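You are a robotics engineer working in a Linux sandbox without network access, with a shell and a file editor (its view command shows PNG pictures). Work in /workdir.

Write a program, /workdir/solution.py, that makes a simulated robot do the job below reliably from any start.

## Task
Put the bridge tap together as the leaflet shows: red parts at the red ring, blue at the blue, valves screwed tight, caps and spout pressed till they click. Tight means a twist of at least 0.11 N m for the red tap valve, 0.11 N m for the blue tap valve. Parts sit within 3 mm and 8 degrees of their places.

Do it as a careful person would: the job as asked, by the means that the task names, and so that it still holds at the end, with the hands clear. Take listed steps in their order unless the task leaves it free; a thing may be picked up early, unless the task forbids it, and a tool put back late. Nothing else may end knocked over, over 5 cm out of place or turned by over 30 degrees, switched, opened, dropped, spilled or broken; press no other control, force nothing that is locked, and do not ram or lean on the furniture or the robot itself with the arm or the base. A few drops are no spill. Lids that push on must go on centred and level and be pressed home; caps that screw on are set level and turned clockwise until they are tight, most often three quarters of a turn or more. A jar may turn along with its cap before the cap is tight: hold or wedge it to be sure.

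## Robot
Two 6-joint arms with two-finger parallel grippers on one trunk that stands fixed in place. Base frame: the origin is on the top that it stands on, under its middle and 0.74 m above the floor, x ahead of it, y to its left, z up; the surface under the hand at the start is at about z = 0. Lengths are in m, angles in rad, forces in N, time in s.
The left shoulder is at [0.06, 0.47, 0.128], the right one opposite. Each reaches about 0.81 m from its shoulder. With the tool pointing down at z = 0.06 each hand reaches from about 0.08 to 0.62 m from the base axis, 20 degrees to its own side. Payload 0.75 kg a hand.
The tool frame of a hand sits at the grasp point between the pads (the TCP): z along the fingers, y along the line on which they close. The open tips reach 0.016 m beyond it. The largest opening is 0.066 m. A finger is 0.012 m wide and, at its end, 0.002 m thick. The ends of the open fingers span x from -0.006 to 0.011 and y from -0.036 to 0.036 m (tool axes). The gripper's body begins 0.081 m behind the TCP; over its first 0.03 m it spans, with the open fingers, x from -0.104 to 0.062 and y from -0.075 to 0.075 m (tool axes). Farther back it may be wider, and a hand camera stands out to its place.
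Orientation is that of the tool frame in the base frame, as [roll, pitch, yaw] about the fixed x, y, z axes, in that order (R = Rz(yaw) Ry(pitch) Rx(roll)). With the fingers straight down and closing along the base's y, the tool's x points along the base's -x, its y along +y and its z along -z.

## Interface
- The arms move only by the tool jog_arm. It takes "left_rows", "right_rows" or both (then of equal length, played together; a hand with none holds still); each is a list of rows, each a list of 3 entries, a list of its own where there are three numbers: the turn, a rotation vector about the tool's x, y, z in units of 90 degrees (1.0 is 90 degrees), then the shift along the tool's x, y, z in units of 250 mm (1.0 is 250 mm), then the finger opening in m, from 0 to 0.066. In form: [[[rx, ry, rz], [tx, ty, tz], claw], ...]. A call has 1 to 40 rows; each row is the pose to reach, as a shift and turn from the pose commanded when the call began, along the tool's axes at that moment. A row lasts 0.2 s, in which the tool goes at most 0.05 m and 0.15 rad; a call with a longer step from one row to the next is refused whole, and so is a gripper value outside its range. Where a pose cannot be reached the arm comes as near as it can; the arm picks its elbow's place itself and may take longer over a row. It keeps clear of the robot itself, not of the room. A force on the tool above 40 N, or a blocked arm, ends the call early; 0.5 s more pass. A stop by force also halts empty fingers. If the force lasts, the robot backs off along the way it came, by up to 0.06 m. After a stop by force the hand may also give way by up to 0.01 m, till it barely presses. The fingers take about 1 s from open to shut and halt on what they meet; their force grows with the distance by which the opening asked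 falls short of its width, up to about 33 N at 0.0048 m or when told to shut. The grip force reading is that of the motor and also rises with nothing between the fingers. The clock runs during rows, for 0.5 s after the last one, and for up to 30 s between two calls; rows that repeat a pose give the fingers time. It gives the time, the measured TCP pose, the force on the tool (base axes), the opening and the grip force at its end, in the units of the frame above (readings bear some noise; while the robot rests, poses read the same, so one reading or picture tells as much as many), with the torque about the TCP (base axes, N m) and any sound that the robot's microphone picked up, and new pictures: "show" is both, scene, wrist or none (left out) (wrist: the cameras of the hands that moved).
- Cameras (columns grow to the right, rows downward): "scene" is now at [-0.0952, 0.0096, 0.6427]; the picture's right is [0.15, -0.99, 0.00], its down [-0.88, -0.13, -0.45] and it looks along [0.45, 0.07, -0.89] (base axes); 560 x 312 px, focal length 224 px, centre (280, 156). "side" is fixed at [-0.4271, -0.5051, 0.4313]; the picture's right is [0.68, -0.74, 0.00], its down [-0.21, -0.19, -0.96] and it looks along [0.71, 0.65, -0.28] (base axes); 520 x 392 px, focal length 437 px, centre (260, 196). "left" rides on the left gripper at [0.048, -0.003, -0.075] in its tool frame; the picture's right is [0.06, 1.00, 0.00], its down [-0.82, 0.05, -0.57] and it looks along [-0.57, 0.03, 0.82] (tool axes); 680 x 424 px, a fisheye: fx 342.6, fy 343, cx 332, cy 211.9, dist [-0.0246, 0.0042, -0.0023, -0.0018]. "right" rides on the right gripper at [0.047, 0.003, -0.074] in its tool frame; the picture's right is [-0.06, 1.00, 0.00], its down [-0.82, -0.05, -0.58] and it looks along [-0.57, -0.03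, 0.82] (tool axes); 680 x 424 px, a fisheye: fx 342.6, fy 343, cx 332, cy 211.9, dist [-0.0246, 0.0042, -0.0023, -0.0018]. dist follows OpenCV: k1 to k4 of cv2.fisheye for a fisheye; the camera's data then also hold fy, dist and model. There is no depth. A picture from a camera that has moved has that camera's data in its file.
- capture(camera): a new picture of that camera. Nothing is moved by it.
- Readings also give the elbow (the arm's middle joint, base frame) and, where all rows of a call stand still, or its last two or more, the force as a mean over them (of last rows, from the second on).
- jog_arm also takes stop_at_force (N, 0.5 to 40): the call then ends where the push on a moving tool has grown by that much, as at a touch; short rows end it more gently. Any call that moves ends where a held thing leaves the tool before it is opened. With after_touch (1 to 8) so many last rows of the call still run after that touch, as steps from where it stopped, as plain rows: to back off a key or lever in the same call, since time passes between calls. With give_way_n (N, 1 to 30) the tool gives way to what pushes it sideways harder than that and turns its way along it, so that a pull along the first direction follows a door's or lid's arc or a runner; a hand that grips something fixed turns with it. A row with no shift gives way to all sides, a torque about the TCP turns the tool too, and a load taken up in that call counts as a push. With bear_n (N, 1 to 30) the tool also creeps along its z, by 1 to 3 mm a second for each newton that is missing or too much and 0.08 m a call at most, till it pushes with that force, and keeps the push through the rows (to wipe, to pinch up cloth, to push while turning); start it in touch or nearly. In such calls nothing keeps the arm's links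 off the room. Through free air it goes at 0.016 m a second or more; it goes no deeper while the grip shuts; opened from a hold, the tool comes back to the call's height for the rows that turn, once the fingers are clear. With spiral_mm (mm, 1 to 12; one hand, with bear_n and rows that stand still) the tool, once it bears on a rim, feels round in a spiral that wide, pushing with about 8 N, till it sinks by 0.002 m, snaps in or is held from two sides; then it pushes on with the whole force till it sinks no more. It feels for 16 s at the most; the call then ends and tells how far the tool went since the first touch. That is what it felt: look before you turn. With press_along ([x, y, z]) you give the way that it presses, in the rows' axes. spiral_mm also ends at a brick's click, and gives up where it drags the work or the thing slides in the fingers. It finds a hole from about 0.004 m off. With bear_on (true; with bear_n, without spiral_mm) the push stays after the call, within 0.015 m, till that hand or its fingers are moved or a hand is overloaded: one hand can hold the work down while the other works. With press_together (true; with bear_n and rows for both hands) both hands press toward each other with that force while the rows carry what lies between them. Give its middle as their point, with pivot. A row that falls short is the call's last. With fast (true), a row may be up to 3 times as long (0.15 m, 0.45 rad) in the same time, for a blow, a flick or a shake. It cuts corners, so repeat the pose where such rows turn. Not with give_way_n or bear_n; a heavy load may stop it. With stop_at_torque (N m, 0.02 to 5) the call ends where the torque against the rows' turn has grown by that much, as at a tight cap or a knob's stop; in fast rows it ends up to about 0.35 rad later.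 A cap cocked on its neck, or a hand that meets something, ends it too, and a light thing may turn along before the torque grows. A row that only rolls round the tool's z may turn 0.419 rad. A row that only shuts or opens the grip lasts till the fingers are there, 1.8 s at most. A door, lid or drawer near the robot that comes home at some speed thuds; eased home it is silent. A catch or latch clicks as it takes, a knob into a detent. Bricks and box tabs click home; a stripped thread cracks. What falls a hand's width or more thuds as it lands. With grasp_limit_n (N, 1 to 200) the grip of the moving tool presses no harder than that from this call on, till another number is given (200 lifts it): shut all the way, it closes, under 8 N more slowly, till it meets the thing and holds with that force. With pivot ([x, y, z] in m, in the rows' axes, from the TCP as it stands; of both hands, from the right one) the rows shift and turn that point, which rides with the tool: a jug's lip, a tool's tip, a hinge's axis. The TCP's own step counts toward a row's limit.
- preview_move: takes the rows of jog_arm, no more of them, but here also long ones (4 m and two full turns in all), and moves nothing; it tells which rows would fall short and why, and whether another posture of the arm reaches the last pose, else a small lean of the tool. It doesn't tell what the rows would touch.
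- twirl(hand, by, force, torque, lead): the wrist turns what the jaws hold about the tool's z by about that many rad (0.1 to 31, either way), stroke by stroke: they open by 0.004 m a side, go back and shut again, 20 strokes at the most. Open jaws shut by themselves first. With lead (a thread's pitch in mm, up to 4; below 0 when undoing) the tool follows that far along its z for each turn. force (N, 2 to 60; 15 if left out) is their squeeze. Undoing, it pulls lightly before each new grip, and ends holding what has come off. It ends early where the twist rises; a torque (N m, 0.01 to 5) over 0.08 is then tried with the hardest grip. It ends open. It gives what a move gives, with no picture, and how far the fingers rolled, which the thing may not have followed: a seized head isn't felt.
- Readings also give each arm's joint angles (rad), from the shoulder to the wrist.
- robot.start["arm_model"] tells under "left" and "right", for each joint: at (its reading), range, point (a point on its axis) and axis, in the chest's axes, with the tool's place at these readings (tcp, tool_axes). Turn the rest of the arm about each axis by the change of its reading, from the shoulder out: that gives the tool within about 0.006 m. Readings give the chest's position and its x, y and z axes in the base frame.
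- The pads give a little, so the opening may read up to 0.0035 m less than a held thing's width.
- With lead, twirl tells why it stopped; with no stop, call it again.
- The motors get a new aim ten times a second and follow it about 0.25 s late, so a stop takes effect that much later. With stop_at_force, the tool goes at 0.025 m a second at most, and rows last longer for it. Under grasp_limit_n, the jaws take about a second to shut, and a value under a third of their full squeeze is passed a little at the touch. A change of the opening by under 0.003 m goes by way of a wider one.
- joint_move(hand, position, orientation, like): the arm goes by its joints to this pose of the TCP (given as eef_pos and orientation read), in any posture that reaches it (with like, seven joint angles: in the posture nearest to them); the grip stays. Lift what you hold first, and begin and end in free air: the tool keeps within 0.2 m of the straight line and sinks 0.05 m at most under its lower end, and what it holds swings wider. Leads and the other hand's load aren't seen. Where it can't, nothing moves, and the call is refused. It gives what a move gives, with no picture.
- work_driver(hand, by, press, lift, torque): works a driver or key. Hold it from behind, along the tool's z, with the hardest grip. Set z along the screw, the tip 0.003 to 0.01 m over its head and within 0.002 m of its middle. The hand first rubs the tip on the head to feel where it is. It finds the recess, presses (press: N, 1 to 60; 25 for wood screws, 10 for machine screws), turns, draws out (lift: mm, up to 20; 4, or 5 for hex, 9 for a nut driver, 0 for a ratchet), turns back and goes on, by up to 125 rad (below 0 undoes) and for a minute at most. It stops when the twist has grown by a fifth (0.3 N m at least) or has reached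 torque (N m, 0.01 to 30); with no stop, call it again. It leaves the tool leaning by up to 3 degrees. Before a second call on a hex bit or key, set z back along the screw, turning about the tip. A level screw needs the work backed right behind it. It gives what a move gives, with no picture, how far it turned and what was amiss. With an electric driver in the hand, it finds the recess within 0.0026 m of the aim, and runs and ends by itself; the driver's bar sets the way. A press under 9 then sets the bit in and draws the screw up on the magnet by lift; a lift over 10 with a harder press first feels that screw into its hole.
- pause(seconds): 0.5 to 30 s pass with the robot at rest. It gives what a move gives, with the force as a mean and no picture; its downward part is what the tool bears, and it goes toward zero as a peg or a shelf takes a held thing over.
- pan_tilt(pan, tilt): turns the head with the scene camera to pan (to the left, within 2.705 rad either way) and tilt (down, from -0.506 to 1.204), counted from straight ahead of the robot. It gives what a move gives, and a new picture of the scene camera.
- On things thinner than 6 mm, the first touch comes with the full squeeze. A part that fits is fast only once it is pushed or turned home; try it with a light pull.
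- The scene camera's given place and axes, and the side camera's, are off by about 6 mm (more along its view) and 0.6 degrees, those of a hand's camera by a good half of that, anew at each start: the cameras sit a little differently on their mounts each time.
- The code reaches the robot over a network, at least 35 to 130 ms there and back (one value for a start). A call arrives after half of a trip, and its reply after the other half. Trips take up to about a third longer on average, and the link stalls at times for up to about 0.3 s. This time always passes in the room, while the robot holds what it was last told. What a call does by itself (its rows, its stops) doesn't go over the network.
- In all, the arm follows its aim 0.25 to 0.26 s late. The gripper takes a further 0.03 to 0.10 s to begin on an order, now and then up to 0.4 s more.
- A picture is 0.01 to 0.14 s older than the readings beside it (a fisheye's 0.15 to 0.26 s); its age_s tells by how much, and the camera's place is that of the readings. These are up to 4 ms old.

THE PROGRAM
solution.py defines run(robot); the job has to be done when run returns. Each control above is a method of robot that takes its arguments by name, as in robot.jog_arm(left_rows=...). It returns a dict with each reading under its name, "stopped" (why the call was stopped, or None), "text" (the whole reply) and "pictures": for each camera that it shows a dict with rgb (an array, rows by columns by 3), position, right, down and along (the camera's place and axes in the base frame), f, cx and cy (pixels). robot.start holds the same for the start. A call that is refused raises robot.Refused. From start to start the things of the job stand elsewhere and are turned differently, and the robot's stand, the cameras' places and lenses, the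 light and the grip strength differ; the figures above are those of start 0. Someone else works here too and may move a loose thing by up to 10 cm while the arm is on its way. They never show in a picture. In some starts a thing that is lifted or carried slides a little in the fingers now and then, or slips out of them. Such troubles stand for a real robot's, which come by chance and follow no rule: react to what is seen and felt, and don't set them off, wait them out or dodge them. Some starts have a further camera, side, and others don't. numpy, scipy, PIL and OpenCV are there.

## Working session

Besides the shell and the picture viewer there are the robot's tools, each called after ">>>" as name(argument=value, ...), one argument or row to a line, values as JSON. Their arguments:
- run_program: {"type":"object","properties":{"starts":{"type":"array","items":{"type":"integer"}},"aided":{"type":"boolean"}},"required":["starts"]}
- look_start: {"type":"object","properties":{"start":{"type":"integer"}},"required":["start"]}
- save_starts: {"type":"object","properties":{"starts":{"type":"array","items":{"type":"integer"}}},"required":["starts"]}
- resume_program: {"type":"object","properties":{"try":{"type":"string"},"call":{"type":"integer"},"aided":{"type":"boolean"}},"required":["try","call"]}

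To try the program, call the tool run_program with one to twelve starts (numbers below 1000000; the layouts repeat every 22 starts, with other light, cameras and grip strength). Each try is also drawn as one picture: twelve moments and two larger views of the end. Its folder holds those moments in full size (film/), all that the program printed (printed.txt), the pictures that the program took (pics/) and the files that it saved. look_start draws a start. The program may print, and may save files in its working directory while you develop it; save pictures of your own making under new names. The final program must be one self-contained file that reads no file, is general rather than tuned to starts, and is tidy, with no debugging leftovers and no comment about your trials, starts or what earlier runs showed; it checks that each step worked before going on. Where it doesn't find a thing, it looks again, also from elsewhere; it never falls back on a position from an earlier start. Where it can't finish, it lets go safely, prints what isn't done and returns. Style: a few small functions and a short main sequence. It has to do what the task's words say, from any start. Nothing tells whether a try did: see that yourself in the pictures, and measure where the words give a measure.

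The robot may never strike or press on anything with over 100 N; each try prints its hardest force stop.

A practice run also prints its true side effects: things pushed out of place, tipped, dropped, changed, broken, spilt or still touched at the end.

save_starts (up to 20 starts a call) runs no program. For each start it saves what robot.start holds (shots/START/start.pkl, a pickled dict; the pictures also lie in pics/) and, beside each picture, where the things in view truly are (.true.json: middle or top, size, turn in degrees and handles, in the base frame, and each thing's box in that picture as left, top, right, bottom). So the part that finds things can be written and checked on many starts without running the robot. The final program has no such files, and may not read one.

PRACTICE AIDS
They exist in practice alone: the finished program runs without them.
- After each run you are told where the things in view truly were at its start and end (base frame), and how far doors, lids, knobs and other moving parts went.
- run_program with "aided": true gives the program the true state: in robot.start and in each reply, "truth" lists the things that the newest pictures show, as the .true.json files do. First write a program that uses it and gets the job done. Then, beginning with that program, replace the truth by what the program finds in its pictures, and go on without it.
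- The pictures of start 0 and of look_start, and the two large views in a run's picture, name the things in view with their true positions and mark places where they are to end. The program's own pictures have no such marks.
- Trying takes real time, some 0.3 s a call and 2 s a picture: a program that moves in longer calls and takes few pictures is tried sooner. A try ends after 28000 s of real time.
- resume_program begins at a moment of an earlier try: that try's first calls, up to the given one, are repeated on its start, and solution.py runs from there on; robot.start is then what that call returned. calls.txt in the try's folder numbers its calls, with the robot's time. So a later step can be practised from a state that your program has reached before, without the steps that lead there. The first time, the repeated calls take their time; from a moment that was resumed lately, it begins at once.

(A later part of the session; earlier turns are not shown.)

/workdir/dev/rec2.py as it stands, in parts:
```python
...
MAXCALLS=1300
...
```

```bash
cd /workdir; cat src/30_view.py src/35_search.py; cat tools/o.sh tools/build.sh; ls runs | tail -12
```

```text
# ---------------------------------------------------------------- pictures

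def camera_pose(picture):
    axes = np.transpose([picture["right"], picture["down"], picture["along"]])
    return frame(picture["position"], Rotation.from_matrix(axes).as_rotvec())


def sample(image, pixels, method=cv2.INTER_LINEAR):
    pixels = np.asarray(pixels, np.float32)
    values = cv2.remap(image, pixels.reshape(-1, pixels.shape[-2], 2), None, method)
    return values.reshape(pixels.shape[:-1] + image.shape[2:])


class View:
    """A picture, the pose of its camera, its edges and the part of it that nothing hides."""

    def __init__(self, picture, pose):
        self.lens, self.pose, self.blurred = picture, pose, {}
        self.focus = np.float32([picture["f"], picture.get("fy", picture["f"])])
        self.centre = np.float32([picture["cx"], picture["cy"]])
        rgb = np.asarray(picture["rgb"], np.float32)
        self.rgb = rgb / max(np.percentile(rgb.mean(2), 70), 1)
        light = np.log(cv2.GaussianBlur(self.rgb, (0, 0), 0.7).mean(2) + 0.5)
        colour = np.log(cv2.GaussianBlur(self.rgb, (0, 0), 1.2) + 0.25)
        self.features = np.dstack([1.5 * light, 4 * (colour[..., 0] - colour[..., 1]), 3 * (colour[..., 1] - colour[..., 2])])
        self.slopes = [cv2.Sobel(self.features, -1, *order, scale=1 / 8) for order in ((1, 0), (0, 1))]
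        self.free = np.pad(np.ones(np.array(light.shape) - 6, np.float32), 3)
        self.grid = np.dstack(np.indices(light.shape)[::-1])
        if "dist" in picture:
            self.free *= length(self.grid - self.centre) < picture["f"]

    def widening(self, angle):
        return np.polyval(np.float32([*self.lens["dist"][::-1], 1]), np.minimum(angle, 1.3) ** 2)

    def pixels(self, points):
        x, y, z = np.float32(np.tensordot(self.pose[:3, :3], points - origin(self.pose), (0, -1)))
        aside = np.sqrt(x * x + y * y) + 1e-9
        angle = np.arctan2(aside, z)
        scale = (angle * self.widening(angle) if "dist" in self.lens else np.tan(np.minimum(angle, 1.5))) / aside
        return np.stack([centre + focus * scale * part for centre, focus, part in zip(self.centre, self.focus, (x, y))], -1)

    def places(self, pixels, height):
        """Where the pixels' rays meet a level plane."""
        offsets = (np.asarray(pixels) - self.centre) / self.focus
        angle = np.arctan(length(offsets))[..., None]
        for _ in range(6 * ("dist" in self.lens)):
            angle = length(offsets)[..., None] / self.widening(angle)
        rays = np.concatenate([unit(offsets) * np.sin(angle), np.cos(angle)], -1) @ self.pose[:3, :3].T
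        return origin(self.pose) + rays * (height - self.pose[2, 3]) / np.minimum(rays[..., 2:], -0.01)

    def painted(self, shape, pose):
        """A drawing of a shape with a number for each tube, odd where it would mirror the ceiling."""
        faces = []
        for index, tube in enumerate(shape.tubes):
            grid, normals = apply(pose, tube.grid), unit(tube.normals) @ pose[:3, :3].T
            pixels, sight = self.pixels(grid), (grid[1:, 1:] + grid[:-1, :-1]) / 2 - origin(self.pose)
            corners = np.stack([pixels[1:, 1:], pixels[1:, :-1], pixels[:-1, :-1], pixels[:-1, 1:]], 2)
            facing = dot(sight, normals)
            numbers = 2 * index + 2 + (sight[..., 2] > 2 * facing * normals[..., 2])
            faces += zip(length(sight)[facing < 0], numbers[facing < 0].tolist(), (16 * corners[facing < 0]).astype(np.int32))
        drawing = np.zeros(self.free.shape, np.uint8)
        for _, number, corners in sorted(faces, key=lambda face: -face[0]):
            cv2.fillConvexPoly(drawing, corners, number, shift=4)
        return drawing

    def hide(self, drawing, margin=3):
        self.free[ndimage.binary_dilation(drawing, iterations=margin)] = 0
        self.blurred = {}

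    def tints(self):
        """Masks of what is red, blue or grey beside the wood of the bench."""
        colour = np.log(cv2.GaussianBlur(self.rgb, (0, 0), self.focus[0] / 270) + 0.1)
        warmth = colour[..., :1] - colour[..., 1:]
        bench = length(self.places(self.grid, 0) - (0.25, 0, 0)) < 0.55
        redness, warmth = np.moveaxis(warmth - np.median(warmth[bench & (self.free > 0)], 0), -1, 0)
        blue = warmth < -0.72
        return {"red": redness > 0.38, "blue": blue, "grey": (warmth < -0.22) & ~ndimage.binary_dilation(blue, iterations=3)}

    def edges(self, blur):
        """The edges' strength and direction, as vectors of the doubled angle."""
        if not self.blurred:
            x, y = self.slopes
            xx, xy, yy = dot(x, x), dot(x, y), dot(y, y)
            self.blurred[0] = np.dstack([xx - yy, 2 * xy]) * (self.free / (xx + yy + 0.05 ** 2))[..., None]
        if blur not in self.blurred:
            self.blurred[blur] = cv2.GaussianBlur(self.blurred[0], (0, 0), blur)
        return self.blurred[blur]

    def agreement(self, pixels, courses, blur):
        """How well contours through these pixels, in these directions, lie on the edges."""
        x, y = np.moveaxis(courses, -1, 0)
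        return np.einsum("...ni,i...n", sample(self.edges(blur), pixels), np.array([y * y - x * x, -2 * x * y])) / x.shape[-1]

    def nearest_edges(self, pixels, normals, reach):
        """For each contour point, how far along its normal the best edge lies, and how clear it is."""
        steps = np.arange(-reach, reach + 0.1, 0.25)
        probes = pixels[:, None] + normals[:, None] * steps[:, None]
        slope = length(sum(sample(self.slopes[i], probes, cv2.INTER_CUBIC) * normals[:, i, None, None] for i in (0, 1)))
        peaks = np.pad((slope[:, 1:-1] > slope[:, :-2]) & (slope[:, 1:-1] >= slope[:, 2:]), ((0, 0), (1, 1)))
        clear = peaks * sample(self.free, probes) * slope ** 2 / (slope ** 2 + 0.04 ** 2)
        best = (clear * np.sqrt(slope) * np.exp(-(steps / reach) ** 2)).argmax(1)
        return steps[best], clear[np.arange(len(best)), best]


class Fit:
    """The pose near a guess at which a shape's contours lie on the edges of some views.

    spread is the guess's uncertainty in mm and degrees, along the guess's axes or the pivot's. change holds how far the
    pose is off the guess in units of that, and then how far two views' pictures are shifted against each other.
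    quality is the share of the visible contour that has found an edge.
    """

    def __init__(self, views, shape, guess, spread, pivot=None):
        self.views, self.shape, self.guess, self.pivot = views, shape, guess, pivot
        self.spread = np.multiply(spread, np.repeat([MM, DEG], 3))
        self.change = np.zeros(8)
        self.search()
        for reach in (4, 3, 2, 2):
            self.refine(reach)

    @property
    def pose(self):
        return nudged(self.guess, self.change[:6] * self.spread, self.pivot)

    def contour(self, view):
        """The contour's pixels, its directions, and the pixels' motion for each unit of change."""
        pose = self.pose
        points, course = self.shape.outline(origin(inverse(pose) @ view.pose))
        pixels = view.pixels(apply(pose, points))
        courses = unit(view.pixels(apply(pose, points + 1e-4 * course)) - pixels)
        near = nudged(self.guess, (self.change[:6] + 0.01 * np.eye(6)) * self.spread, self.pivot)
        play = 1.5 * ((view is self.views[0]) - (view is self.views[-1])) * np.eye(2)[:, None] * np.ones(pixels.shape)
        motion = np.float32(np.r_[100 * (view.pixels(apply(near, points)) - pixels), play])
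        return np.float32(pixels + np.tensordot(self.change[6:], play, 1)), courses, motion

    def search(self, count=1000):
        """Evolves a crowd of poses on ever sharper edges."""
        random = np.random.default_rng(0)
        crowd = random.normal(size=(2 * count, 8))
        pixels, _, motion = self.contour(self.views[0])
        coarsest = np.clip(np.round(min(length(pixels.std(0)), length(motion).max()) / 5), 2, 8)
        for blur in np.minimum((8, 8, 4, 4, 4, 2, 2, 2, 1, 1), coarsest):
            score = 0
            for view in self.views:
                pixels, courses, motion = self.contour(view)
                score += view.agreement(pixels + np.tensordot(np.float32(crowd - self.change), motion, 1), courses, blur)
            best = crowd[np.argsort(-score * np.exp(-0.01 * (crowd ** 2).sum(1)))[:count // 20]]
            self.change = best[0]
            a, b, c = random.choice(best, (3, count))
            young = a + (b - c) * random.uniform(0, 0.75, (count, 1)) + random.normal(0, 0.01 * blur, (count, 8))
            crowd = np.concatenate([best, young])

    def matches(self, view, reach):
        pixels, courses, motion = self.contour(view)
        normals = courses[:, ::-1] * (1, -1)
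        return dot(motion, normals).T, sample(view.free, pixels), *view.nearest_edges(pixels, normals, reach)

    def refine(self, reach):
        effect, free, gaps, clear = map(np.concatenate, zip(*(self.matches(view, reach) for view in self.views)))
        step = np.zeros(8)
        for _ in range(8):
            weights = clear / (1 + (3 * (gaps - effect @ step) / reach) ** 2)
            certainty = effect.T @ (effect * weights[:, None]) / 4 + np.eye(8)
            step = np.linalg.solve(certainty, effect.T @ (weights * gaps) / 4 - self.change)
        self.change = self.change + step
        self.doubt = np.linalg.inv(certainty)[:6, :6] * np.outer(self.spread, self.spread)
        self.quality = weights.sum() / max(free.sum(), 0.2 * len(free))


def best_fit(views, shape, guess, spread, pivot=None):
    """A fit near the guess, or one farther off if that is clearly better."""
    near, far = (Fit(views, shape, guess, np.multiply(spread, doubt), pivot) for doubt in (1, 3))
    return far if far.quality > 1.18 * near.quality else near


# ---------------------------------------------------------------- finding things in pictures

@dataclasses.dataclass(eq=False)
class Spot:
    """A patch of a picture that may be a part."""
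    view: View
    colour: str
    pixels: np.ndarray
    height: float = 0.02

    def at(self, height):
        return self.view.places(self.pixels.mean(0), np.expand_dims(height, -1))

    @property
    def place(self):
        return self.at(self.height)

    def shows(self, part):
        eye = origin(self.view.pose)
        return length(np.cross(part.cloud - eye, unit(self.place - eye))).min() < 0.005 + 0.01 * eye[2]


def disc(view, radius):
    return cv2.getStructuringElement(cv2.MORPH_ELLIPSE, (2 * max(int(radius * view.focus[0] / view.pose[2, 3]), 1) + 1,) * 2)


def bulky(view):
    """The mask of what is neither wood nor small enough for a part."""
    foreign = ndimage.binary_fill_holes(ndimage.binary_closing(sum(view.tints.values()), iterations=2))
    core = cv2.morphologyEx(np.uint8(foreign), cv2.MORPH_OPEN, disc(view, 0.027))
    return (cv2.dilate(core, disc(view, 0.009)) > 0) & foreign


def shiny(view):
    """The mask of what is light and near a glint."""
    light = view.rgb.max(2)
    glints = (light > 1.35) & (cv2.morphologyEx(light, cv2.MORPH_TOPHAT, disc(view, 0.007)) > 0.45)
    return (cv2.dilate(np.uint8(glints), disc(view, 0.015)) > 0) & (light > 0.5)


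def spots_in(view):
    """The small patches of red or blue that have the bench under them, and the shiny grey ones."""
    spots, large = [], bulky(view)
    for colour, mask in view.tints.items():
        grey = colour == "grey"
        mask = mask & (view.free > 0) & (shiny(view) & ~large if grey else True)
        labels, count = ndimage.label(cv2.dilate(np.uint8(mask), disc(view, 0.008 if grey else 0.003)))
        for label in range(1, count + 1):
            patch = (labels == label) & mask
            spot = Spot(view, colour, np.argwhere(patch)[:, ::-1])
            size = np.sqrt(len(spot.pixels)) * length(spot.place - origin(view.pose)) / view.focus[0]
            stands = not sample(np.uint8(large), view.pixels(spot.at([0, 0.03, 0.06]) * (1, 1, 0))).all()
            if 0.006 < size < (0.1 if grey else 0.04) and view.rgb[patch].max() > 0.4 and stands:
                spots.append(spot)
    return spots


def scan(view, shape, turns, places):
    """For each turn the place at which the contour lies best on the picture's edges; the best poses come first."""
    found = []
    for turn in turns:
        points, course = shape.outline(apply(inverse(turn), origin(view.pose) - places.mean(0)))
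        pixels, ahead = (view.pixels(apply(turn, points + step * course)[::max(len(points) // 60, 1)] + places[:, None])
                         for step in (0, MM))
        scores = view.agreement(pixels, unit(ahead - pixels), 2)
        found.append((scores.max(), frame(places[scores.argmax()]) @ turn))
    return [pose for _, pose in sorted(found, key=lambda entry: -entry[0])]


def find_fixture(view, shape, height, known):
    """The pose of a large thing that stands level anywhere before the robot; None if it is still at its known pose."""
    guesses = scan(view, shape, about("z", circle(60)), lattice((0.05, -0.45, height), (0.5, 0.55, height), 0.012))
    fit = functools.partial(Fit, [view], shape, spread=(5, 5, 5, 0.5, 0.5, 3))
    best = max(map(fit, guesses[:8]), key=lambda fit: fit.quality)
    if known is not None:
        change = difference(best.pose, known)
        if length(change[:2]) < 0.025 and abs(wrapped(change[5], np.pi)) < 4 * DEG or best.quality < fit(known).quality - 0.02:
            return None
    return best.pose


def attitudes(shape, tip):
    """The ways in which a shape can lie tipped so far, turned about its middle."""
    spins = {HEAD: circle(24)[:6], SPOUT: circle(1 if tip else 36)}.get(shape, 0)
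    return products(about("z", circle(int(1 + 23 * abs(np.sin(tip))))), about("y", tip), about("z", spins), frame(-shape.middle))


def likeness(fit, spots):
    """How well a fitted shape accounts for the colours about a spot, summed over the views."""
    total = 0
    for view, spot in zip(fit.views, spots):
        drawing = view.painted(fit.shape, fit.pose)
        near = (length(view.grid - spot.pixels.mean(0)) < 100) & (view.free > 0)
        numbers, looks = drawing[near], (view.features[near] - np.median(view.features[near], 0)) * (0.55, 1, 1)
        explained = sum((looks[numbers == n].sum(0) ** 2).sum() / (numbers == n).sum() for n in np.unique(numbers[numbers > 0]))
        total += explained * (drawing[tuple(spot.pixels.T[::-1])] > 0).mean() ** 2
    return total * fit.quality ** 1.5 * (1.25 if lean(fit.pose) < 6 * DEG else 1)


def shows_mouth(spot):
    """Whether there is a dark hole in a coloured spot."""
    view = spot.view
    inside = cv2.fillConvexPoly(np.zeros(view.free.shape, np.uint8), cv2.convexHull(spot.pixels), 1)
    light = cv2.GaussianBlur(view.rgb, (0, 0), 1).max(2) * inside
    dark = cv2.morphologyEx(light, cv2.MORPH_BLACKHAT, disc(view, 0.007)) > 0.4 * (light + 0.1)
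    return (dark & ndimage.binary_erosion(inside, iterations=3)).any()


def same_spot(spots, others, wanted):
    """A spot from each of two views that show one thing near a place, with their height set; none if there are none."""
    pairs = [(0.1, [])]
    for pair in itertools.product(spots, others):
        a, b = (spot.at(np.arange(0, 0.2, 0.002)) for spot in pair)
        best = length(a - b).argmin()
        if pair[0].colour == pair[1].colour:
            miss = 2 * length(a - b)[best] + length((a - wanted) * (1, 1, 0.4))[best]
            pairs.append((miss, [dataclasses.replace(spot, height=a[best, 2]) for spot in pair]))
    return min(pairs, key=lambda entry: entry[0])[1]


def recognise(spots):
    """The part that two spots show, or None."""
    colour, mouth, large = spots[0].colour, any(map(shows_mouth, spots)), np.ptp(spots[0].pixels, axis=0).max() > 140
    views, fits = [spot.view for spot in spots], []
    for kind, tip in [(kind, tip) for kind in KINDS for tip in kind.tips if kind.coloured == (colour != "grey")]:
        if kind is CAPS and (tip == 0 if mouth else tip > 2) or kind is SPOUTS and not large:
            continue
        shape, turns = kind.shape, attitudes(kind.shape, tip)
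        for spot in spots:
            middle = spot.at(max(spot.height - 0.005, -apply(turns[0], shape.cloud)[:, 2].min()))
            guess = scan(spot.view, shape, turns, middle + shape.size * lattice((-0.5, -0.5, 0), (0.5, 0.5, 0), 0.035))[0]
            fit = Fit(views, shape, guess, (3, 3, 4) + (6 if tip % np.pi else 3,) * 2 + (6,), guess @ frame(shape.middle))
            fits.append((likeness(fit, spots), kind, fit))
    _, kind, fit = max(fits, key=lambda entry: entry[0])
    if lean(fit.pose) < 12 * DEG and kind is not VALVES:
        fit = Fit(views, kind.shape, frame(origin(fit.pose), bearing(fit.pose[:, 0]) * UP), (2, 2, 2, 0.1, 0.1, 3))
    part = Part(kind, colour, fit.pose)
    return part if fit.quality > 0.22 and part.cloud[:, 2].min() > -0.009 else None
#!/bin/bash
# o.sh START FROMCALL TOCALL [grep -v pattern]
d=$(ls -d /workdir/runs/*_start$1 | tail -1); python3 - "$d/out.txt" "$2" "$3" "${4:-}" <<'P' | cut -c1-${W:-260}
import sys,re
n=0
for l in open(sys.argv[1]):
    m=re.match(r' +#(\d+)',l)
    if m: n=int(m[1])
    if int(sys.argv[2])<=n<=int(sys.argv[3]) and not re.match(r' +#\d+ capture \S+ *$',l) and not (sys.argv[4] and re.search(sys.argv[4],l) and "['" not in l and '["' not in l):
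        print(re.sub(r' +',' ',l.rstrip()).replace('[ ','[').replace(' ]',']'))
P
#!/bin/bash
cd /workdir; cat src/*.py "$@" > solution.py; python3 -m py_compile solution.py
022_start49
022_start50
022_start51
022_start53
022_start57
022_start59
022_start60
022_start63
023_start44
023_start45
023_start47
023_start64
```

```bash
cd /workdir; for s in 44 45 47 64; do grep -B2 -m1 "== install middle spout" runs/023_start$s/out.txt | cut -c1-150; done; ls dev | tail -8; grep -n -B12 -m1 "== install middle spout" runs/023_start64/out.txt | cut -c1-120 | grep '#'
```

```text
   fit confirm tap L58 q0.42 [150.   56.9   0.3] lean 0.4@144 yaw -85.4 chg [-0.6 -0.5 -0. ] [ 0.3 -0.2  0.7] 
   fit confirm CAP L57 L58 q0.50 [-74.2  -0.2 132.7] lean 0.1@88 yaw -0.3 chg [ 0.8 -0.2  0.5] [-0.1  0.  -0.3] TRUE d[-224.2   20.7    0.5] yaw 96.0 
== install middle spout
   fit confirm tap R27 q0.45 [280.2 -45.4  -0.4] lean 0.1@-71 yaw -170.8 chg [ 0.4  1.1 -0.4] [-0.1 -0.  -0.3] 
   fit confirm CAP R26 R27 q0.57 [-75.   -0.9 132.1] lean 0.4@-13 yaw -0.6 chg [ 0.  -0.9 -0.1] [ 0.1  0.4 -0.6] TRUE d[-282.9   57.1   -0.2] yaw -152
== install middle spout
   fit confirm tap R21 q0.44 [274.2  54.6   0.6] lean 0.5@161 yaw -0.8 chg [-0.3  1.  -0.1] [-0.2 -0.5  0.8] 
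   fit confirm CAP R20 R21 q0.42 [-74.9   0.9 132.8] lean 0.4@173 yaw -0.8 chg [0.1 0.9 0.6] [-0.  -0.4 -0.8] TRUE d[-273.9  -52.1    0.5] yaw 179.0 t
== install middle spout
   fit confirm tap R28 q0.46 [225.  -36.2  -1. ] lean 0.4@114 yaw 173.2 chg [ 0.5  3.6 -0.7] [ 0.4  0.2 -1.5] 
   fit confirm CAP R27 R28 q0.58 [-74.6  -0.6 132. ] lean 0.4@148 yaw -0.0 chg [ 0.4 -0.6 -0.2] [-0.2 -0.3 -0. ] TRUE d[-227.6   29.3   -0.3] yaw -139
== install middle spout
e8.py
e9.py
mech.py
rec.py
rec2.py
res.py
x21.py
x22.py
576-  #405 t939  r 4  [302.  -45.2 154. ] lag [0.2 1.6 1.5] F [1.  3.4 5.5] Tz -0.03 w18.1 
577-  #406 t940  r 5  [302.3 -44.8 151.6] lag [0.5 2.  2. ] F [-1.5 -1.8  3. ] Tz 0.03 w18.1 ['heard: snap']
578-  #407 t942  r 1  [302.1 -45.9 149.2] lag [ 0.3  0.9 -0.4] F [1.  1.  2.6] Tz 0.01 w34.0 
579-  #408 t944  r 8  [295.4 -50.8 197.8] lag [-0.1  1.1 -0.6] F [ 1.2  0.5 -6.5] Tz 0.02 w34.0 
581-  #409 t946  r 6  [275.1 -77.2 231.1] lag [-0.  -1.3 -0.4] F [ 7.5 14.1  5.7] Tz 0.0 w65.9 
582-  #410 capture R27 
583-  #411 t950  r 13  [326.6 -75.7 231.1] lag [-0.2  0.2 -0.3] F [-10.9 -12.4  -6.3] Tz -0.05 w65.9 
584-  #412 capture R28 
```

```bash
cd /workdir; for s in 44 45 47 64; do grep -B12 -m1 "== install middle spout" runs/023_start$s/out.txt | grep '#' | tail -1| cut -c1-150; done; cat > dev/x24.py <<'E'
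FROM=('023_start64',412); MAXCALLS=220
E
tools/build.sh dev/rec2.py dev/res.py dev/x24.py; tail -3 runs/023_start64/calls.txt | cut -c1-200; sed -n 410,414p runs/023_start64/calls.txt | cut -c1-200
```

```text
  #392 capture L58 
  #383 capture R27 
  #380 capture R21 
  #412 capture R28 
716 1438.3 s jog_arm
717 1441.3 s jog_arm
718 1455.7 s jog_arm
410 946.1 s capture
411 949.9 s jog_arm
412 950.0 s capture
413 960.2 s jog_arm
414 960.3 s capture
```

>>> resume_program(
  try="023_start64",
  call=412,
  aided=true,
)

```text
start 64: the program ran to its end; ended at 1411 s after 170 calls; force stops 0; side effects: none; picture: runs/024_start64/film.png
truly, at the start (base frame, m): bridge tap body middle [0.23, -0.033, 0.047], turned 176.0 degrees; valve shroud middle [0.205, 0.357, 0.022], turned 130.0 degrees; cross head middle [0.087, 0.331, 0.01], turned 119.0 degrees; valve shroud middle [0.26, 0.106, 0.013], turned -108.0 degrees; cross head middle [0.163, 0.115, 0.01], turned -155.0 degrees; red tap valve middle [0.306, 0.424, 0.05], turned -77.0 degrees; red index cap middle [0.174, -0.2, 0.017], turned -33.0 degrees; blue tap valve middle [0.318, 0.275, 0.052], turned -16.0 degrees; blue index cap middle [0.412, -0.111, 0.008], turned -116.0 degrees; swan neck spout middle [0.304, -0.337, 0.102], turned -92.0 degrees; bridge tap parts board middle [0.275, 0.325, 0.021], turned -90.0 degrees; bridge tap leaflet middle [0.577, -0.015, 0.133], turned -84.0 degrees; bridge tap parts board middle [0.264, -0.295, 0.05], turned -92.0 degrees
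truly, at the end (base frame, m): bridge tap body middle [0.228, -0.037, 0.047], turned 174.0 degrees; valve shroud middle [0.302, -0.044, 0.099], turned -65.0 degrees; cross head middle [0.303, -0.045, 0.122], turned 31.0 degrees; valve shroud middle [0.153, -0.03, 0.099], turned -113.0 degrees; cross head middle [0.153, -0.029, 0.122], turned -69.0 degrees; red tap valve middle [0.303, -0.045, 0.099], turned -141.0 degrees; red index cap middle [0.303, -0.045, 0.14], turned -57.0 degrees; blue tap valve middle [0.153, -0.029, 0.099], turned -82.0 degrees; blue index cap middle [0.153, -0.029, 0.14], turned -139.0 degrees; swan neck spout middle [0.268, -0.026, 0.061], turned 15.0 degrees; bridge tap parts board middle [0.264, -0.295, 0.05], turned -92.0 degrees; bridge tap leaflet middle [0.577, -0.015, 0.133], turned -84.0 degrees; bridge tap parts board middle [0.275, 0.325, 0.021], turned -90.0 degrees
truly, parts that move: brown spares box left lid wing turns from 90 (shut) to 0 (open) degrees: 0 at the start, 0 to 0 on the way, 0 at the end; brown spares box tuck flap turns from 90 (shut) to 0 (open) degrees: -0 at the start, -0 to -0 on the way, -0 at the end; brown spares box lid turns from 90 (shut) to 0 (open) degrees: -0 at the start, -0 to -0 on the way, -0 at the end; brown spares box left back ear turns from 90 (shut) to 0 (open) degrees: 0 at the start, 0 to 0 on the way, 0 at the end
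1505, in g
    note('==',name,show(*a) if show else ''); return f(*a,**k)
                                                     ~^^^^^^^^
  File "solution.py", line 1372, in measure
    raise Trouble(f"the {part.kind.name} is not seen on the tap")
<run_path>.Trouble: the spout is not seen on the tap
```

```bash
cd /workdir; W=190 tools/o.sh 64 0 75 'views_of_tap'
```

```text
== install middle spout @0
 PLAN cost 5.6 right False cpu 3
== take_hold right spout [355.8 -340.3 13.2] lean 0.4@171 yaw -92.2 grasp z73 az0 tilt40
 #1 t954 joint r 0 [325.6 -74.9 231.7] lag [0.6 0.3 0.4] F [6.7 5.6 2.4] Tz 0.02 w65.9
 #2 t961 r 34 [357. -307.9 125.2] lag [0.7 1.1 1.] F [9.9 10.4 -2.2] Tz 0.0 w35.0
 fit take_hold SPOUT R1 q0.40 [353.9 -341.9 11.5] lean 0.7@-155 yaw -91.2 chg [1.7 -1.9 -1.7] [0.2 0.4 1.] TRUE d[-4.4 -4.4 -3.2] yaw -92.0 tilt 0 z 0.014
 #4 t963 r 5 [352.3 -325.8 104.4] lag [-0.8 1.6 1.] F [9.4 9.6 -2.] Tz -0.13 w35.0
 #5 t965 r 6 [353.5 -343.4 84.6] lag [0.5 -0.1 0.5] F [5.4 3.6 1.2] Tz -0.15 w35.0
 #6 t966 r 1 [354. -344.1 84.5] lag [1. -0.8 0.4] F [1.9 2. 2.3] Tz -0.13 w16.7
 #7 t970 r 15 [353.7 -343.3 162.] lag [0.7 -0. -2.2] F [1.1 0.6 -9.2] Tz 0.06 w16.7
== thread_on
 #8 t979 r 40 [223.5 -33.8 220.2] lag [1. -0.1 -2.] F [-11.5 -16.3 -7.2] Tz -0.22 w17.3
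 #9 t980 r 1 [223.6 -33.4 220.6] lag [1.1 0.3 -1.6] F [-11.2 -16.6 -7.] Tz -0.2 w17.3
== watch
 #10 t980 joint l 0 [316.2 469.5 309.1] lag [0. -0. 0.2] F [2.5 -0.1 1.1] Tz -0.01 w65.9
 #11 t985 l 17 [154.4 62.3 202.9] lag [-1.2 1.6 -2.4] F [-1.2 -0.3 4.1] Tz 0.16 w65.9
 #13 t993 l 27 [305.2 78.6 170.8] lag [0.3 1.6 -2.6] F [-0.9 1.7 3.1] Tz -0.32 w65.9
 fit watch SPOUT L1 L2 q0.20 [3.9 3.6 141.9] lean 2.2@-76 yaw -0.2 chg [-0.8 1.4 8.1] [-1.2 -0. 0.6] TRUE d[-22.1 61. 57.8] yaw -101.0 tilt 123 z 0.065
 fit watch SPOUT L1 L2 q0.21 [20.5 -9.8 142.1] lean 9.7@147 yaw -3.2 chg [-4.9 -2.6 12.] [6.4 -8.9 -1.3] TRUE d[-21.9 62.8 63.2] yaw -101.0 tilt 123 z 0.065
 #15 t996 r 4 [228.4 -32.8 221.2] lag [0. 0.3 -2.5] F [-3.4 -4.2 -1.2] Tz 0.07 w17.3
 #16 t998 r 8 [231.3 -34.7 217.4] lag [2.9 -1.7 32.3] F [10.8 11.1 25.8] Tz 0.25 w17.3
== watch
 #17 t1007 l 25 [155.3 63.2 204.7] lag [-0.3 2.6 -0.6] F [-0.9 -1. 4.7] Tz 0.17 w65.9
 #19 t1015 l 26 [306.4 79.5 171.6] lag [1.6 2.6 -1.9] F [-1.9 3.1 2.7] Tz -0.04 w65.9
 fit watch SPOUT L3 L4 q0.21 [-2. -4.6 141.3] lean 5.3@101 yaw -0.5 chg [-1.2 1. -2.4] [0.7 -2.1 -0.5] TRUE d[-19.8 60. 65.7] yaw -103.0 tilt 118 z 0.066
 fit watch SPOUT L3 L4 q0.20 [5.8 7. 139.5] lean 7.4@97 yaw 5.6 chg [-7. 15.4 3.] [-1.5 -2. -6.7] TRUE d[-35.1 46.2 65.5] yaw -103.0 tilt 118 z 0.066
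 #21 t1018 r 8 [229. -31.6 218.4] lag [0.9 0.5 -2.2] F [-11.3 -17.1 -8.1] Tz -0.16 w15.2
 #22 t1020 r 8 [228.2 -32.8 181.1] lag [0.1 -0.7 -1.3] F [13.5 19.9 2.9] Tz 0.13 w15.0
== watch
 #23 t1027 l 24 [141.3 80.1 228.3] lag [-0.4 0.3 -2.6] F [0.1 3.4 0.1] Tz -0.03 w65.9
 #25 t1036 l 24 [304.8 77.4 172.6] lag [-0.3 0.5 -0.8] F [0.8 0.6 4.4] Tz -0.28 w65.9
 fit watch SPOUT L5 L6 q0.25 [3.5 -0.2 94.3] lean 1.4@75 yaw 2.6 chg [3.1 0.9 10.9] [-0.1 0.4 -3.1] TRUE d[-23.2 63.7 42.4] yaw -103.0 tilt 119 z 0.039
 fit watch SPOUT L5 L6 q0.25 [17.8 14. 109.2] lean 10.4@-136 yaw -9.2 chg [-7.4 4.5 2.9] [-0.4 -6.9 11.5] TRUE d[-15.7 60.8 47.] yaw -103.0 tilt 119 z 0.039
 #27 t1038 r 5 [232.9 -31.6 192.9] lag [0.4 0.1 -3.] F [-11.1 -15.3 -6.4] Tz -0.22 w15.0
 #28 t1040 r 4 [233.4 -31.8 190.8] lag [0.9 -0.1 -2.1] F [3.6 6.1 2.4] Tz 0.14 w15.0
== watch
 #29 t1047 l 24 [141.7 81.1 230.5] lag [-0.1 1.4 -0.5] F [0.1 -0.5 4.4] Tz 0.18 w65.9
 #31 t1055 l 24 [305.5 79.3 172.4] lag [0.4 2.7 -1.] F [0.6 -0.4 3.9] Tz -0.31 w65.9
 fit watch SPOUT L7 L8 q0.21 [4.4 8.8 106.9] lean 5.1@-122 yaw 0.1 chg [-1.9 2.6 -0.7] [-3.4 -2.9 2.3] TRUE d[-21.4 64.7 43.4] yaw -106.0 tilt 118 z 0.045
 fit watch SPOUT L7 L8 q0.23 [8.8 15.8 110.4] lean 9.6@-120 yaw -6.0 chg [-4. 4.5 -1.9] [-3.2 -4.4 9.6] TRUE d[-17.6 62.8 42.] yaw -106.0 tilt 118 z 0.045
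 #33 t1058 r 4 [234.2 -31. 193.2] lag [0. -1.5 -1.8] F [13.2 18.9 3.2] Tz 0.18 w14.6
 #34 t1059 r 4 [233.9 -30.7 190.9] lag [-0.3 -1.2 -0.5] F [11.2 14. 0.7] Tz 0.14 w14.6
 #35 t1060 r 4 [234.2 -31. 186.9] lag [-0. -1.5 0.5] F [11.8 17.2 1.2] Tz 0.21 w14.6
 #36 t1062 r 5 [234.1 -30.7 184.9] lag [-0.1 -1.2 1.5] F [7.8 9.7 0.7] Tz 0.18 w14.6
 #37 t1063 r 5 [234.2 -30.1 180.7] lag [0.1 -0.6 0.3] F [10.3 15.1 2.1] Tz 0.16 w14.6
 #38 t1065 r 4 [234.2 -30.1 180.5] lag [0.1 -0.6 3.1] F [6.6 7.8 2.9] Tz 0.16 w14.6
 #39 t1066 r 5 [234.6 -30.3 178.1] lag [0.4 -0.8 3.7] F [-1.7 -3.1 -0.8] Tz 0.01 w14.6
 #40 t1068 r 5 [234.8 -29.9 175.1] lag [0.6 -0.4 3.7] F [2.1 2.2 3.2] Tz 0.14 w14.4
 #41 t1069 r 5 [234.7 -30. 169.1] lag [0.5 -0.5 1.8] F [0.3 -1.5 3.5] Tz 0.08 w14.4
== watch
 #42 t1076 l 23 [139.8 80.6 229.9] lag [-2.1 1.2 -1.] F [-0.8 0.3 4.3] Tz 0.18 w65.9
 #44 t1081 l 19 [322.7 98.7 256.4] lag [1.4 -0.1 -0.1] F [-9.5 5.3 -3.1] Tz 0.23 w65.9
 fit watch SPOUT L9 L10 q0.27 [-0.5 1.6 89.] lean 4.3@144 yaw -1.3 chg [1.9 4.6 -7.1] [2.8 -4. -0.1] TRUE d[-14. 63.7 51.] yaw -111.0 tilt 121 z 0.025
 fit watch SPOUT L9 L10 q0.28 [7.1 -4.6 95.4] lean 13.4@-18 yaw 5.2 chg [-28.2 -11.1 7.4] [-6.3 12.1 -2.] TRUE d[-49.4 83.7 48.1] yaw -111.0 tilt 121 z 0.025
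 #46 t1085 r 7 [235.5 -29. 191.6] lag [1.3 0.5 -1.8] F [-0.5 -1.6 -7.3] Tz -0.13 w14.4
== watch
 #47 t1091 l 21 [155.6 60.3 203.8] lag [-0.5 0.1 -1.5] F [1. 2.1 0.3] Tz -0.2 w65.9
 #49 t1098 l 24 [305.2 78.2 173.3] lag [-0.1 1.7 -0.2] F [0.9 1.2 3.8] Tz -0.33 w65.9
 fit watch SPOUT L11 L12 q0.22 [9.5 0.3 110.7] lean 7.3@172 yaw -5.5 chg [-2.8 -1.5 4.3] [0.5 -3.6 4.7] TRUE d[-15. 65.2 42.2] yaw -112.0 tilt 121 z 0.053
 fit watch SPOUT L11 L12 q0.22 [9.5 -0.2 110.6] lean 6.8@172 yaw -7.9 chg [-3.1 -1.9 4.6] [1.6 -3. 6.8] TRUE d[-13.7 65.4 41.9] yaw -112.0 tilt 121 z 0.053
 #51 t1100 r 5 [232.2 -25. 194.3] lag [-1.8 1.2 -2.] F [-11.5 -18.4 -8.6] Tz -0.19 w14.4
 #52 t1102 r 4 [232.5 -25.3 185.8] lag [-1.5 0.8 -3.] F [9.6 15.1 3.6] Tz 0.12 w14.4
== watch
 #53 t1108 l 24 [139.9 79.5 229.9] lag [-2.2 0.2 -1.1] F [-0.1 1.1 0.7] Tz -0.07 w65.9
 #55 t1115 l 21 [309.6 81.5 230.4] lag [2.1 2.2 -0.6] F [1.5 0.1 4.7] Tz -0.22 w65.9
 fit watch SPOUT L13 L14 q0.24 [14.9 1.6 110.2] lean 7.6@-131 yaw 0.6 chg [-7.4 -6.3 -1.2] [-4.3 -5.1 1.5] TRUE d[-32.1 73.7 41.1] yaw -109.0 tilt 127 z 0.045
 fit watch SPOUT L13 L14 q0.26 [16.7 7.5 102.4] lean 12.1@-73 yaw 3.8 chg [-15.7 -9.6 13.1] [-11.3 2.6 1.9] TRUE d[-48.3 77.5 26.4] yaw -109.0 tilt 127 z 0.045
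 #57 t1118 r 5 [235. -31.1 188.1] lag [-5.3 1.3 -3.] F [9.1 16.8 1.3] Tz 0.07 w14.1
 #58 t1119 r 4 [237.3 -32.5 183.3] lag [-2.9 -0.1 -0.8] F [9.3 15.8 3.1] Tz 0.07 w14.1
== watch
 #59 t1125 l 21 [141.6 81. 230.9] lag [-0.6 1.7 0.] F [-1.3 -0.3 4.1] Tz 0.15 w65.9
 #61 t1131 l 21 [307.9 81.7 230.6] lag [0.3 2.4 -0.4] F [1.3 0.3 3.3] Tz -0.19 w65.9
 fit watch SPOUT L15 L16 q0.28 [7. -0.5 107.9] lean 7.8@-8 yaw -0.7 chg [-14.8 -3.1 2.4] [-0.8 8.1 0.] TRUE d[-45.3 78. 43.1] yaw -114.0 tilt 130 z 0.042
 fit watch SPOUT L15 L16 q0.27 [11.7 12.2 110.7] lean 14.5@-85 yaw 7.7 chg [-10.1 -10. 3.5] [-15.8 -0.9 -2.] TRUE d[-47.3 83.6 31.6] yaw -114.0 tilt 130 z 0.042
 #63 t1134 r 5 [251.1 -33.8 179.3] lag [-3. 1.9 -3.9] F [-12.6 -16.4 -6.8] Tz -0.16 w13.9
 #64 t1136 r 4 [253.1 -35. 176.2] lag [-1. 0.7 -2.2] F [2.1 3.3 4.2] Tz 0.15 w13.9
== watch
 #65 t1142 l 21 [141.3 79.3 230.6] lag [-0.9 0. -0.4] F [-0.9 0.4 6.1] Tz 0.13 w65.9
 #67 t1149 l 24 [305.9 78.6 171.7] lag [0.4 2.4 -1.8] F [1.5 0.7 3.8] Tz -0.3 w65.9
 fit watch SPOUT L17 L18 q0.23 [3.2 11.3 104.6] lean 4.7@-123 yaw 0.3 chg [0.9 7. -0.3] [-2.6 -2.7 1.4] TRUE d[-39.7 71.5 50.6] yaw -111.0 tilt 122 z 0.035
 fit watch SPOUT L17 L18 q0.26 [8. 18.6 108.] lean 9.3@-121 yaw -5.2 chg [-2.1 11.8 -1.2] [-3.4 -4.1 8.2] TRUE d[-36.6 69.4 49.] yaw -111.0 tilt 122 z 0.035
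 #69 t1151 r 5 [251.3 -31.2 177.6] lag [-2.3 -2.4 -5.2] F [8.7 10.9 -1.6] Tz 0.2 w13.7
 #70 t1153 r 4 [251.9 -30.1 176.8] lag [-1.7 -1.3 -3.] F [12.1 13.7 2.2] Tz 0.28 w13.7
 #71 t1154 r 4 [251.2 -28.9 173.] lag [-1.8 -1.1 -1.8] F [3.5 4.3 4.3] Tz 0.25 w13.7
 #72 t1156 r 4 [251.3 -28.4 172.4] lag [-1.7 -0.6 0.6] F [-3.6 -6.7 0.] Tz 0.11 w13.7
 #73 t1157 r 4 [251.9 -27.4 168.7] lag [-1. 0.4 -0.1] F [0.3 0. 5.] Tz 0.22 w13.7
 #74 t1158 r 4 [251.8 -27.2 164.] lag [-1.1 0.6 -1.8] F [-0.9 -0.5 2.4] Tz 0.09 w13.7
 #75 t1160 r 4 [251.7 -27.3 161.8] lag [-1.2 0.5 -1.] F [1.1 1.2 4.] Tz 0.17 w13.7
```

View /workdir/runs/024_start64/film.png

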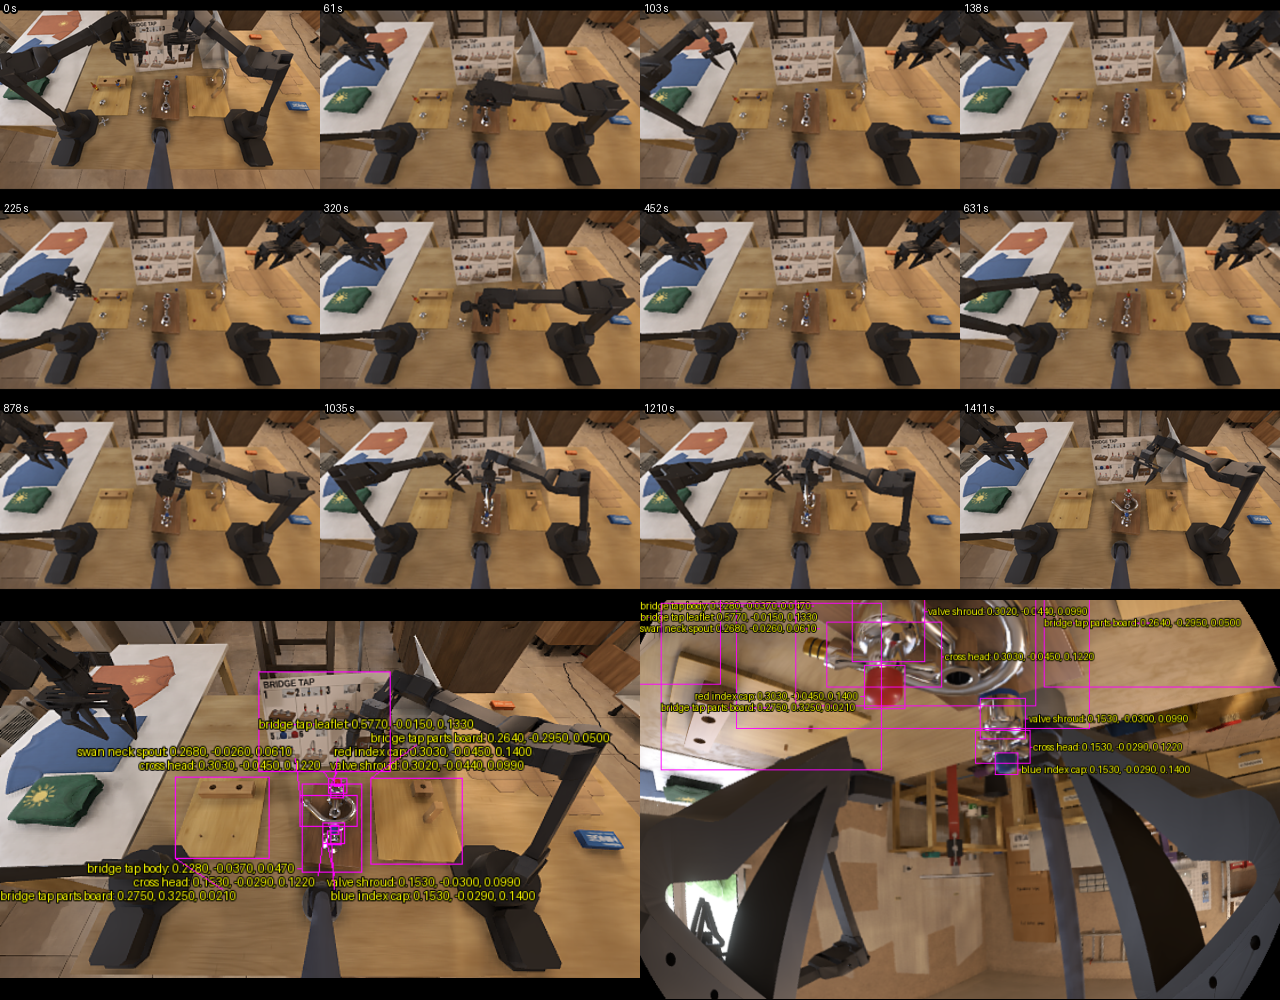

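```bash
cd /workdir/tools; cat pics.py | head -20; python3 pics.py 64 0.8 R1 L1 L2 L5
```

```text
from lib import *
r=sys.argv[1]; sc=float(sys.argv[2]); ids=sys.argv[3:]
mont([img(r,i) for i in ids],min(len(ids),int(1540/(680*sc))),labels=ids,scale=sc)
```

View /workdir/v/a.png

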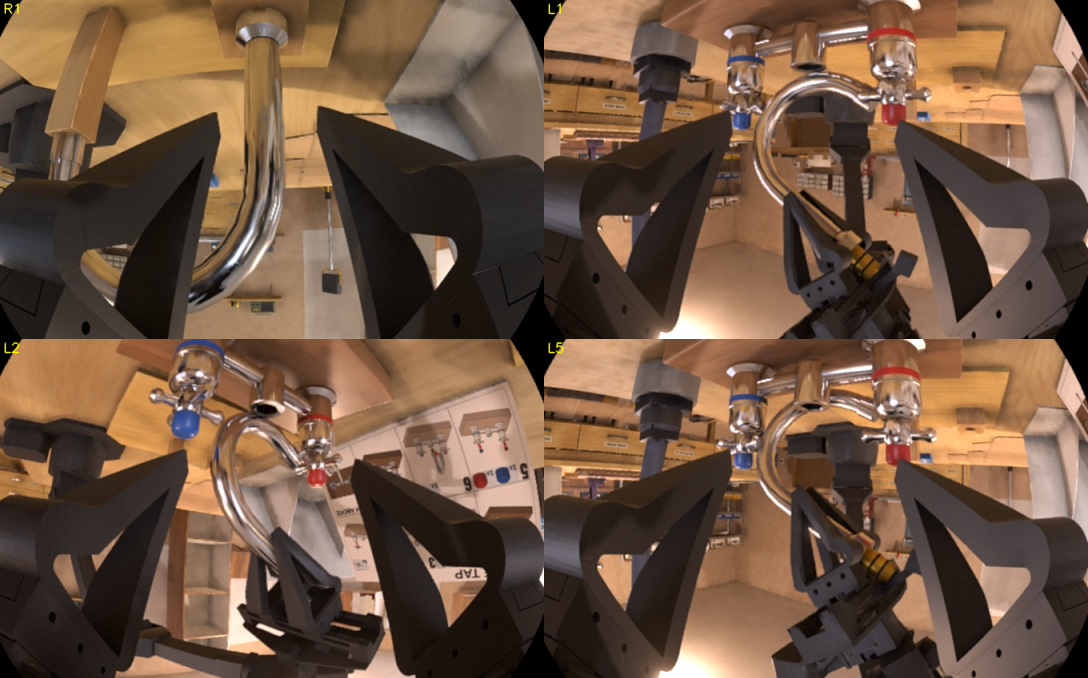

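```bash
cd /workdir; grep -n "SPOUTS = " old/src_023/22_models.py; for s in 44 45 47 64; do grep "take_hold.*spout\|pick.*spout" runs/023_start$s/out.txt | grep == | cut -c1-150; done; cat tools/lib.py | head -40; grep -n -i "spout" dev/e*.py dev/mech.py | cut -c1-200 | head -20
```

```text
88:SPOUTS = Kind("spout", SPOUT, tips=(0, -90, 90), width=19, holds=[70, 85, 100], seat=-25, entry=25, lift=42, turns=1, clicks=True)
== pick right spout [ 384.7 -284.4   14.7] lean 0.5@175 yaw -85.7 grasp z80 az-150 tilt30
== pick right spout [ 383.6 -385.    10. ] lean 0.5@82 yaw -101.7 grasp z96 az-90 tilt20
== pick right spout [ 349.  -258.5   13.7] lean 0.9@111 yaw -83.1 grasp z79 az15 tilt40
== pick right spout [ 161.8 -298.5   12.3] lean 89.9@87 yaw -1.3 grasp z78 az0 tilt50
== pick right spout [ 167.  -301.    13.2] lean 89.2@89 yaw 22.6 grasp z103 az0 tilt90
== pick right spout [ 166.4 -302.7   16.6] lean 90.2@89 yaw -8.6 grasp z106 az15 tilt60
== pick right spout [ 319.  -272.2    4.6] lean 84.7@115 yaw -79.9 grasp z74 az-135 tilt80
== pick right spout [ 355.8 -340.3   13.2] lean 0.4@171 yaw -92.2 grasp z97 az-90 tilt10
import glob,pickle,sys,os,json
sys.path.insert(0,'/workdir/tools')
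exec(compile(''.join(open(f).read() for f in sorted(glob.glob('/workdir/src/*.py'))),'/workdir/solution.py','exec'))
from mont import mont
np.set_printoptions(precision=2,suppress=True,linewidth=190)
def rdir(r): return sorted(glob.glob(f'/workdir/runs/{r}*' if '_' in str(r) else f'/workdir/runs/*_start{r}'))[-1] if not str(r).startswith(('runs','/')) else r
_L={}
def load(r):
    if r not in _L: _L[r]=pickle.load(open(rdir(r)+'/log.pkl','rb'))
    return _L[r]
def img(r,i): return cv2.imread(sorted(glob.glob(f'{rdir(r)}/pics/*_'+dict(L='left',R='right',S='scene')[i[0]]+'.png'),key=lambda f:int(f.split('/')[-1].split('_')[0]))[int(i[1:])])
def getview(r,i):
    lens,pose=load(r)['views'][i]; return View({**lens,'rgb':img(r,i)[...,::-1]},pose)
def overlay(im,pix,size=300,pad=15,col=(0,255,0),dots=True):
    if size is None: k=1; lo=np.zeros(2); out=im.copy()
    else:
        p=np.clip(pix,0,im.shape[1::-1]); c=(p.min(0)+p.max(0))/2; h=(p.max(0)-p.min(0)).max()/2+pad; k=size/(2*h); lo=c-h
        out=cv2.warpAffine(im,np.array([[k,0,-lo[0]*k],[0,k,-lo[1]*k]]),(size,size),flags=cv2.INTER_CUBIC)
    if dots:
        for u in (pix-lo)*k: cv2.circle(out,tuple(np.round(u).astype(int)),1,col,-1)
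    return out
def pstr(p): return '%s r%s'%((origin(p)*1e3).round(1),np.degrees(Rotation.from_matrix(p[:3,:3]).as_rotvec()).round(1))
def dstr(d): return '%s %s'%((d[:3]*1e3).round(1),np.degrees(d[3:]).round(1))
def bgr(v): return np.ascontiguousarray(v.lens['rgb'][...,::-1])
def rays(v,pix):
    u=(np.asarray(pix,float)-v.centre)/v.focus; r=length(u); a=np.arctan(r)
    if 'dist' in v.lens:
        for _ in range(8): a=r/v.widening(a)
    return np.concatenate([unit(u)*np.sin(a)[...,None],np.cos(a)[...,None]],-1)@v.pose[:3,:3].T
def flat(v,c,xr,zr,k=10,up=UP,gamma=.7,grid=True):
    c=np.array(c,float); side=unit(np.cross(c-origin(v.pose),up))
    X,Z=np.meshgrid(np.arange(xr[0]*k,xr[1]*k)/k,np.arange(zr[1]*k,zr[0]*k,-1)/k)
    im=sample(bgr(v),v.pixels(c+MM*(X[...,None]*side+Z[...,None]*up)),cv2.INTER_CUBIC); im=(255*(im/255.)**gamma).astype(np.uint8); g=im.copy()
    if not grid: return im
    for x in range(-300,300,5): cv2.line(g,(int((x-xr[0])*k),0),(int((x-xr[0])*k),9999),(0,255,0) if x%10==0 else (200,200,200),1)
    for z in range(-300,300,5):
        cv2.line(g,(0,int((zr[1]-z)*k)),(9999,int((zr[1]-z)*k)),(0,255,0) if z%10==0 else (200,200,200),1)
    im=cv2.addWeighted(im,.75,g,.25,0)
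    for z in range(-300,300,10): cv2.putText(im,str(z),(0,int((zr[1]-z)*k)),0,.4,(0,255,255),1)
    return im
dev/e10.py:7:    use(B,A); sp=things(B.truth,'spout'); near=sp and length((c-sp[0]['centre'])[:2])<0.16 or 'spout' in t['name'] or 'board' in t['name']
dev/e10.py:23:        if any(k in t['name'] for k in ('valve','head','index','spout','board')): closeup(r,B,t,'close')
dev/e2.py:4:    # spout
dev/e8.py:9:    t=things(B.truth,'spout')[0]; c=np.array(t['centre']); note(t)
dev/e9.py:10:    t=things(B.truth,'spout')[0]; y=np.radians(t['yaw']); P=frame([*t['centre'][:2],0.014],y*UP)@frame([0,0.0535,0])
dev/e9.py:15:        R.swing(P@pointing(0.1*UP,a,0.4)@frame([0.03,0,-0.2])); P=record(Fit(R.look(),SPOUT,P,(5,5,2,.3,.3,3)),'spout').pose
dev/e9.py:17:    P=record(Fit(R.look(),SPOUT,P,(3,3,2,.5,.5,2)),'spout').pose
dev/e9.py:18:    R.line(P@g@frame([0,0,-0.03])); R.line(P@g); R.grip(0); R.look(); tr(r,'spout')
dev/e9.py:23:        f=record(Fit(v,SPOUT,tool@held,k*np.array((1,.5,1,1,2,1)),pivot=tool@frame([0,0,.008])),'held'); tr(r,'spout'); return inverse(tool)@f.pose,v,f
dev/e9.py:29:    for t in SPOUT.tubes[:2]: v.hide(cv2.convexHull(v.pixels(apply(f.pose,t.grid.reshape(-1,3))).astype(np.float32))[:,0])
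dev/e9.py:40:        note('PECK spout',(a0-entry*UP)*1e3,(at-entry*UP)*1e3,A.reading('force'),said(A))
dev/e9.py:51:        A.follow(A.solve(S@about('z',np.linspace(a/2,a,8))@inverse(S)@H)); A.look(); tr(r,'spout'); note('PUSH turn',A.reading('ft_torque'),A.reading('force'),said(A))
dev/e9.py:52:    A.grip(0.05); A.line(A.pose@frame([0,0,-0.05])); A.look(); tr(r,'spout')
```

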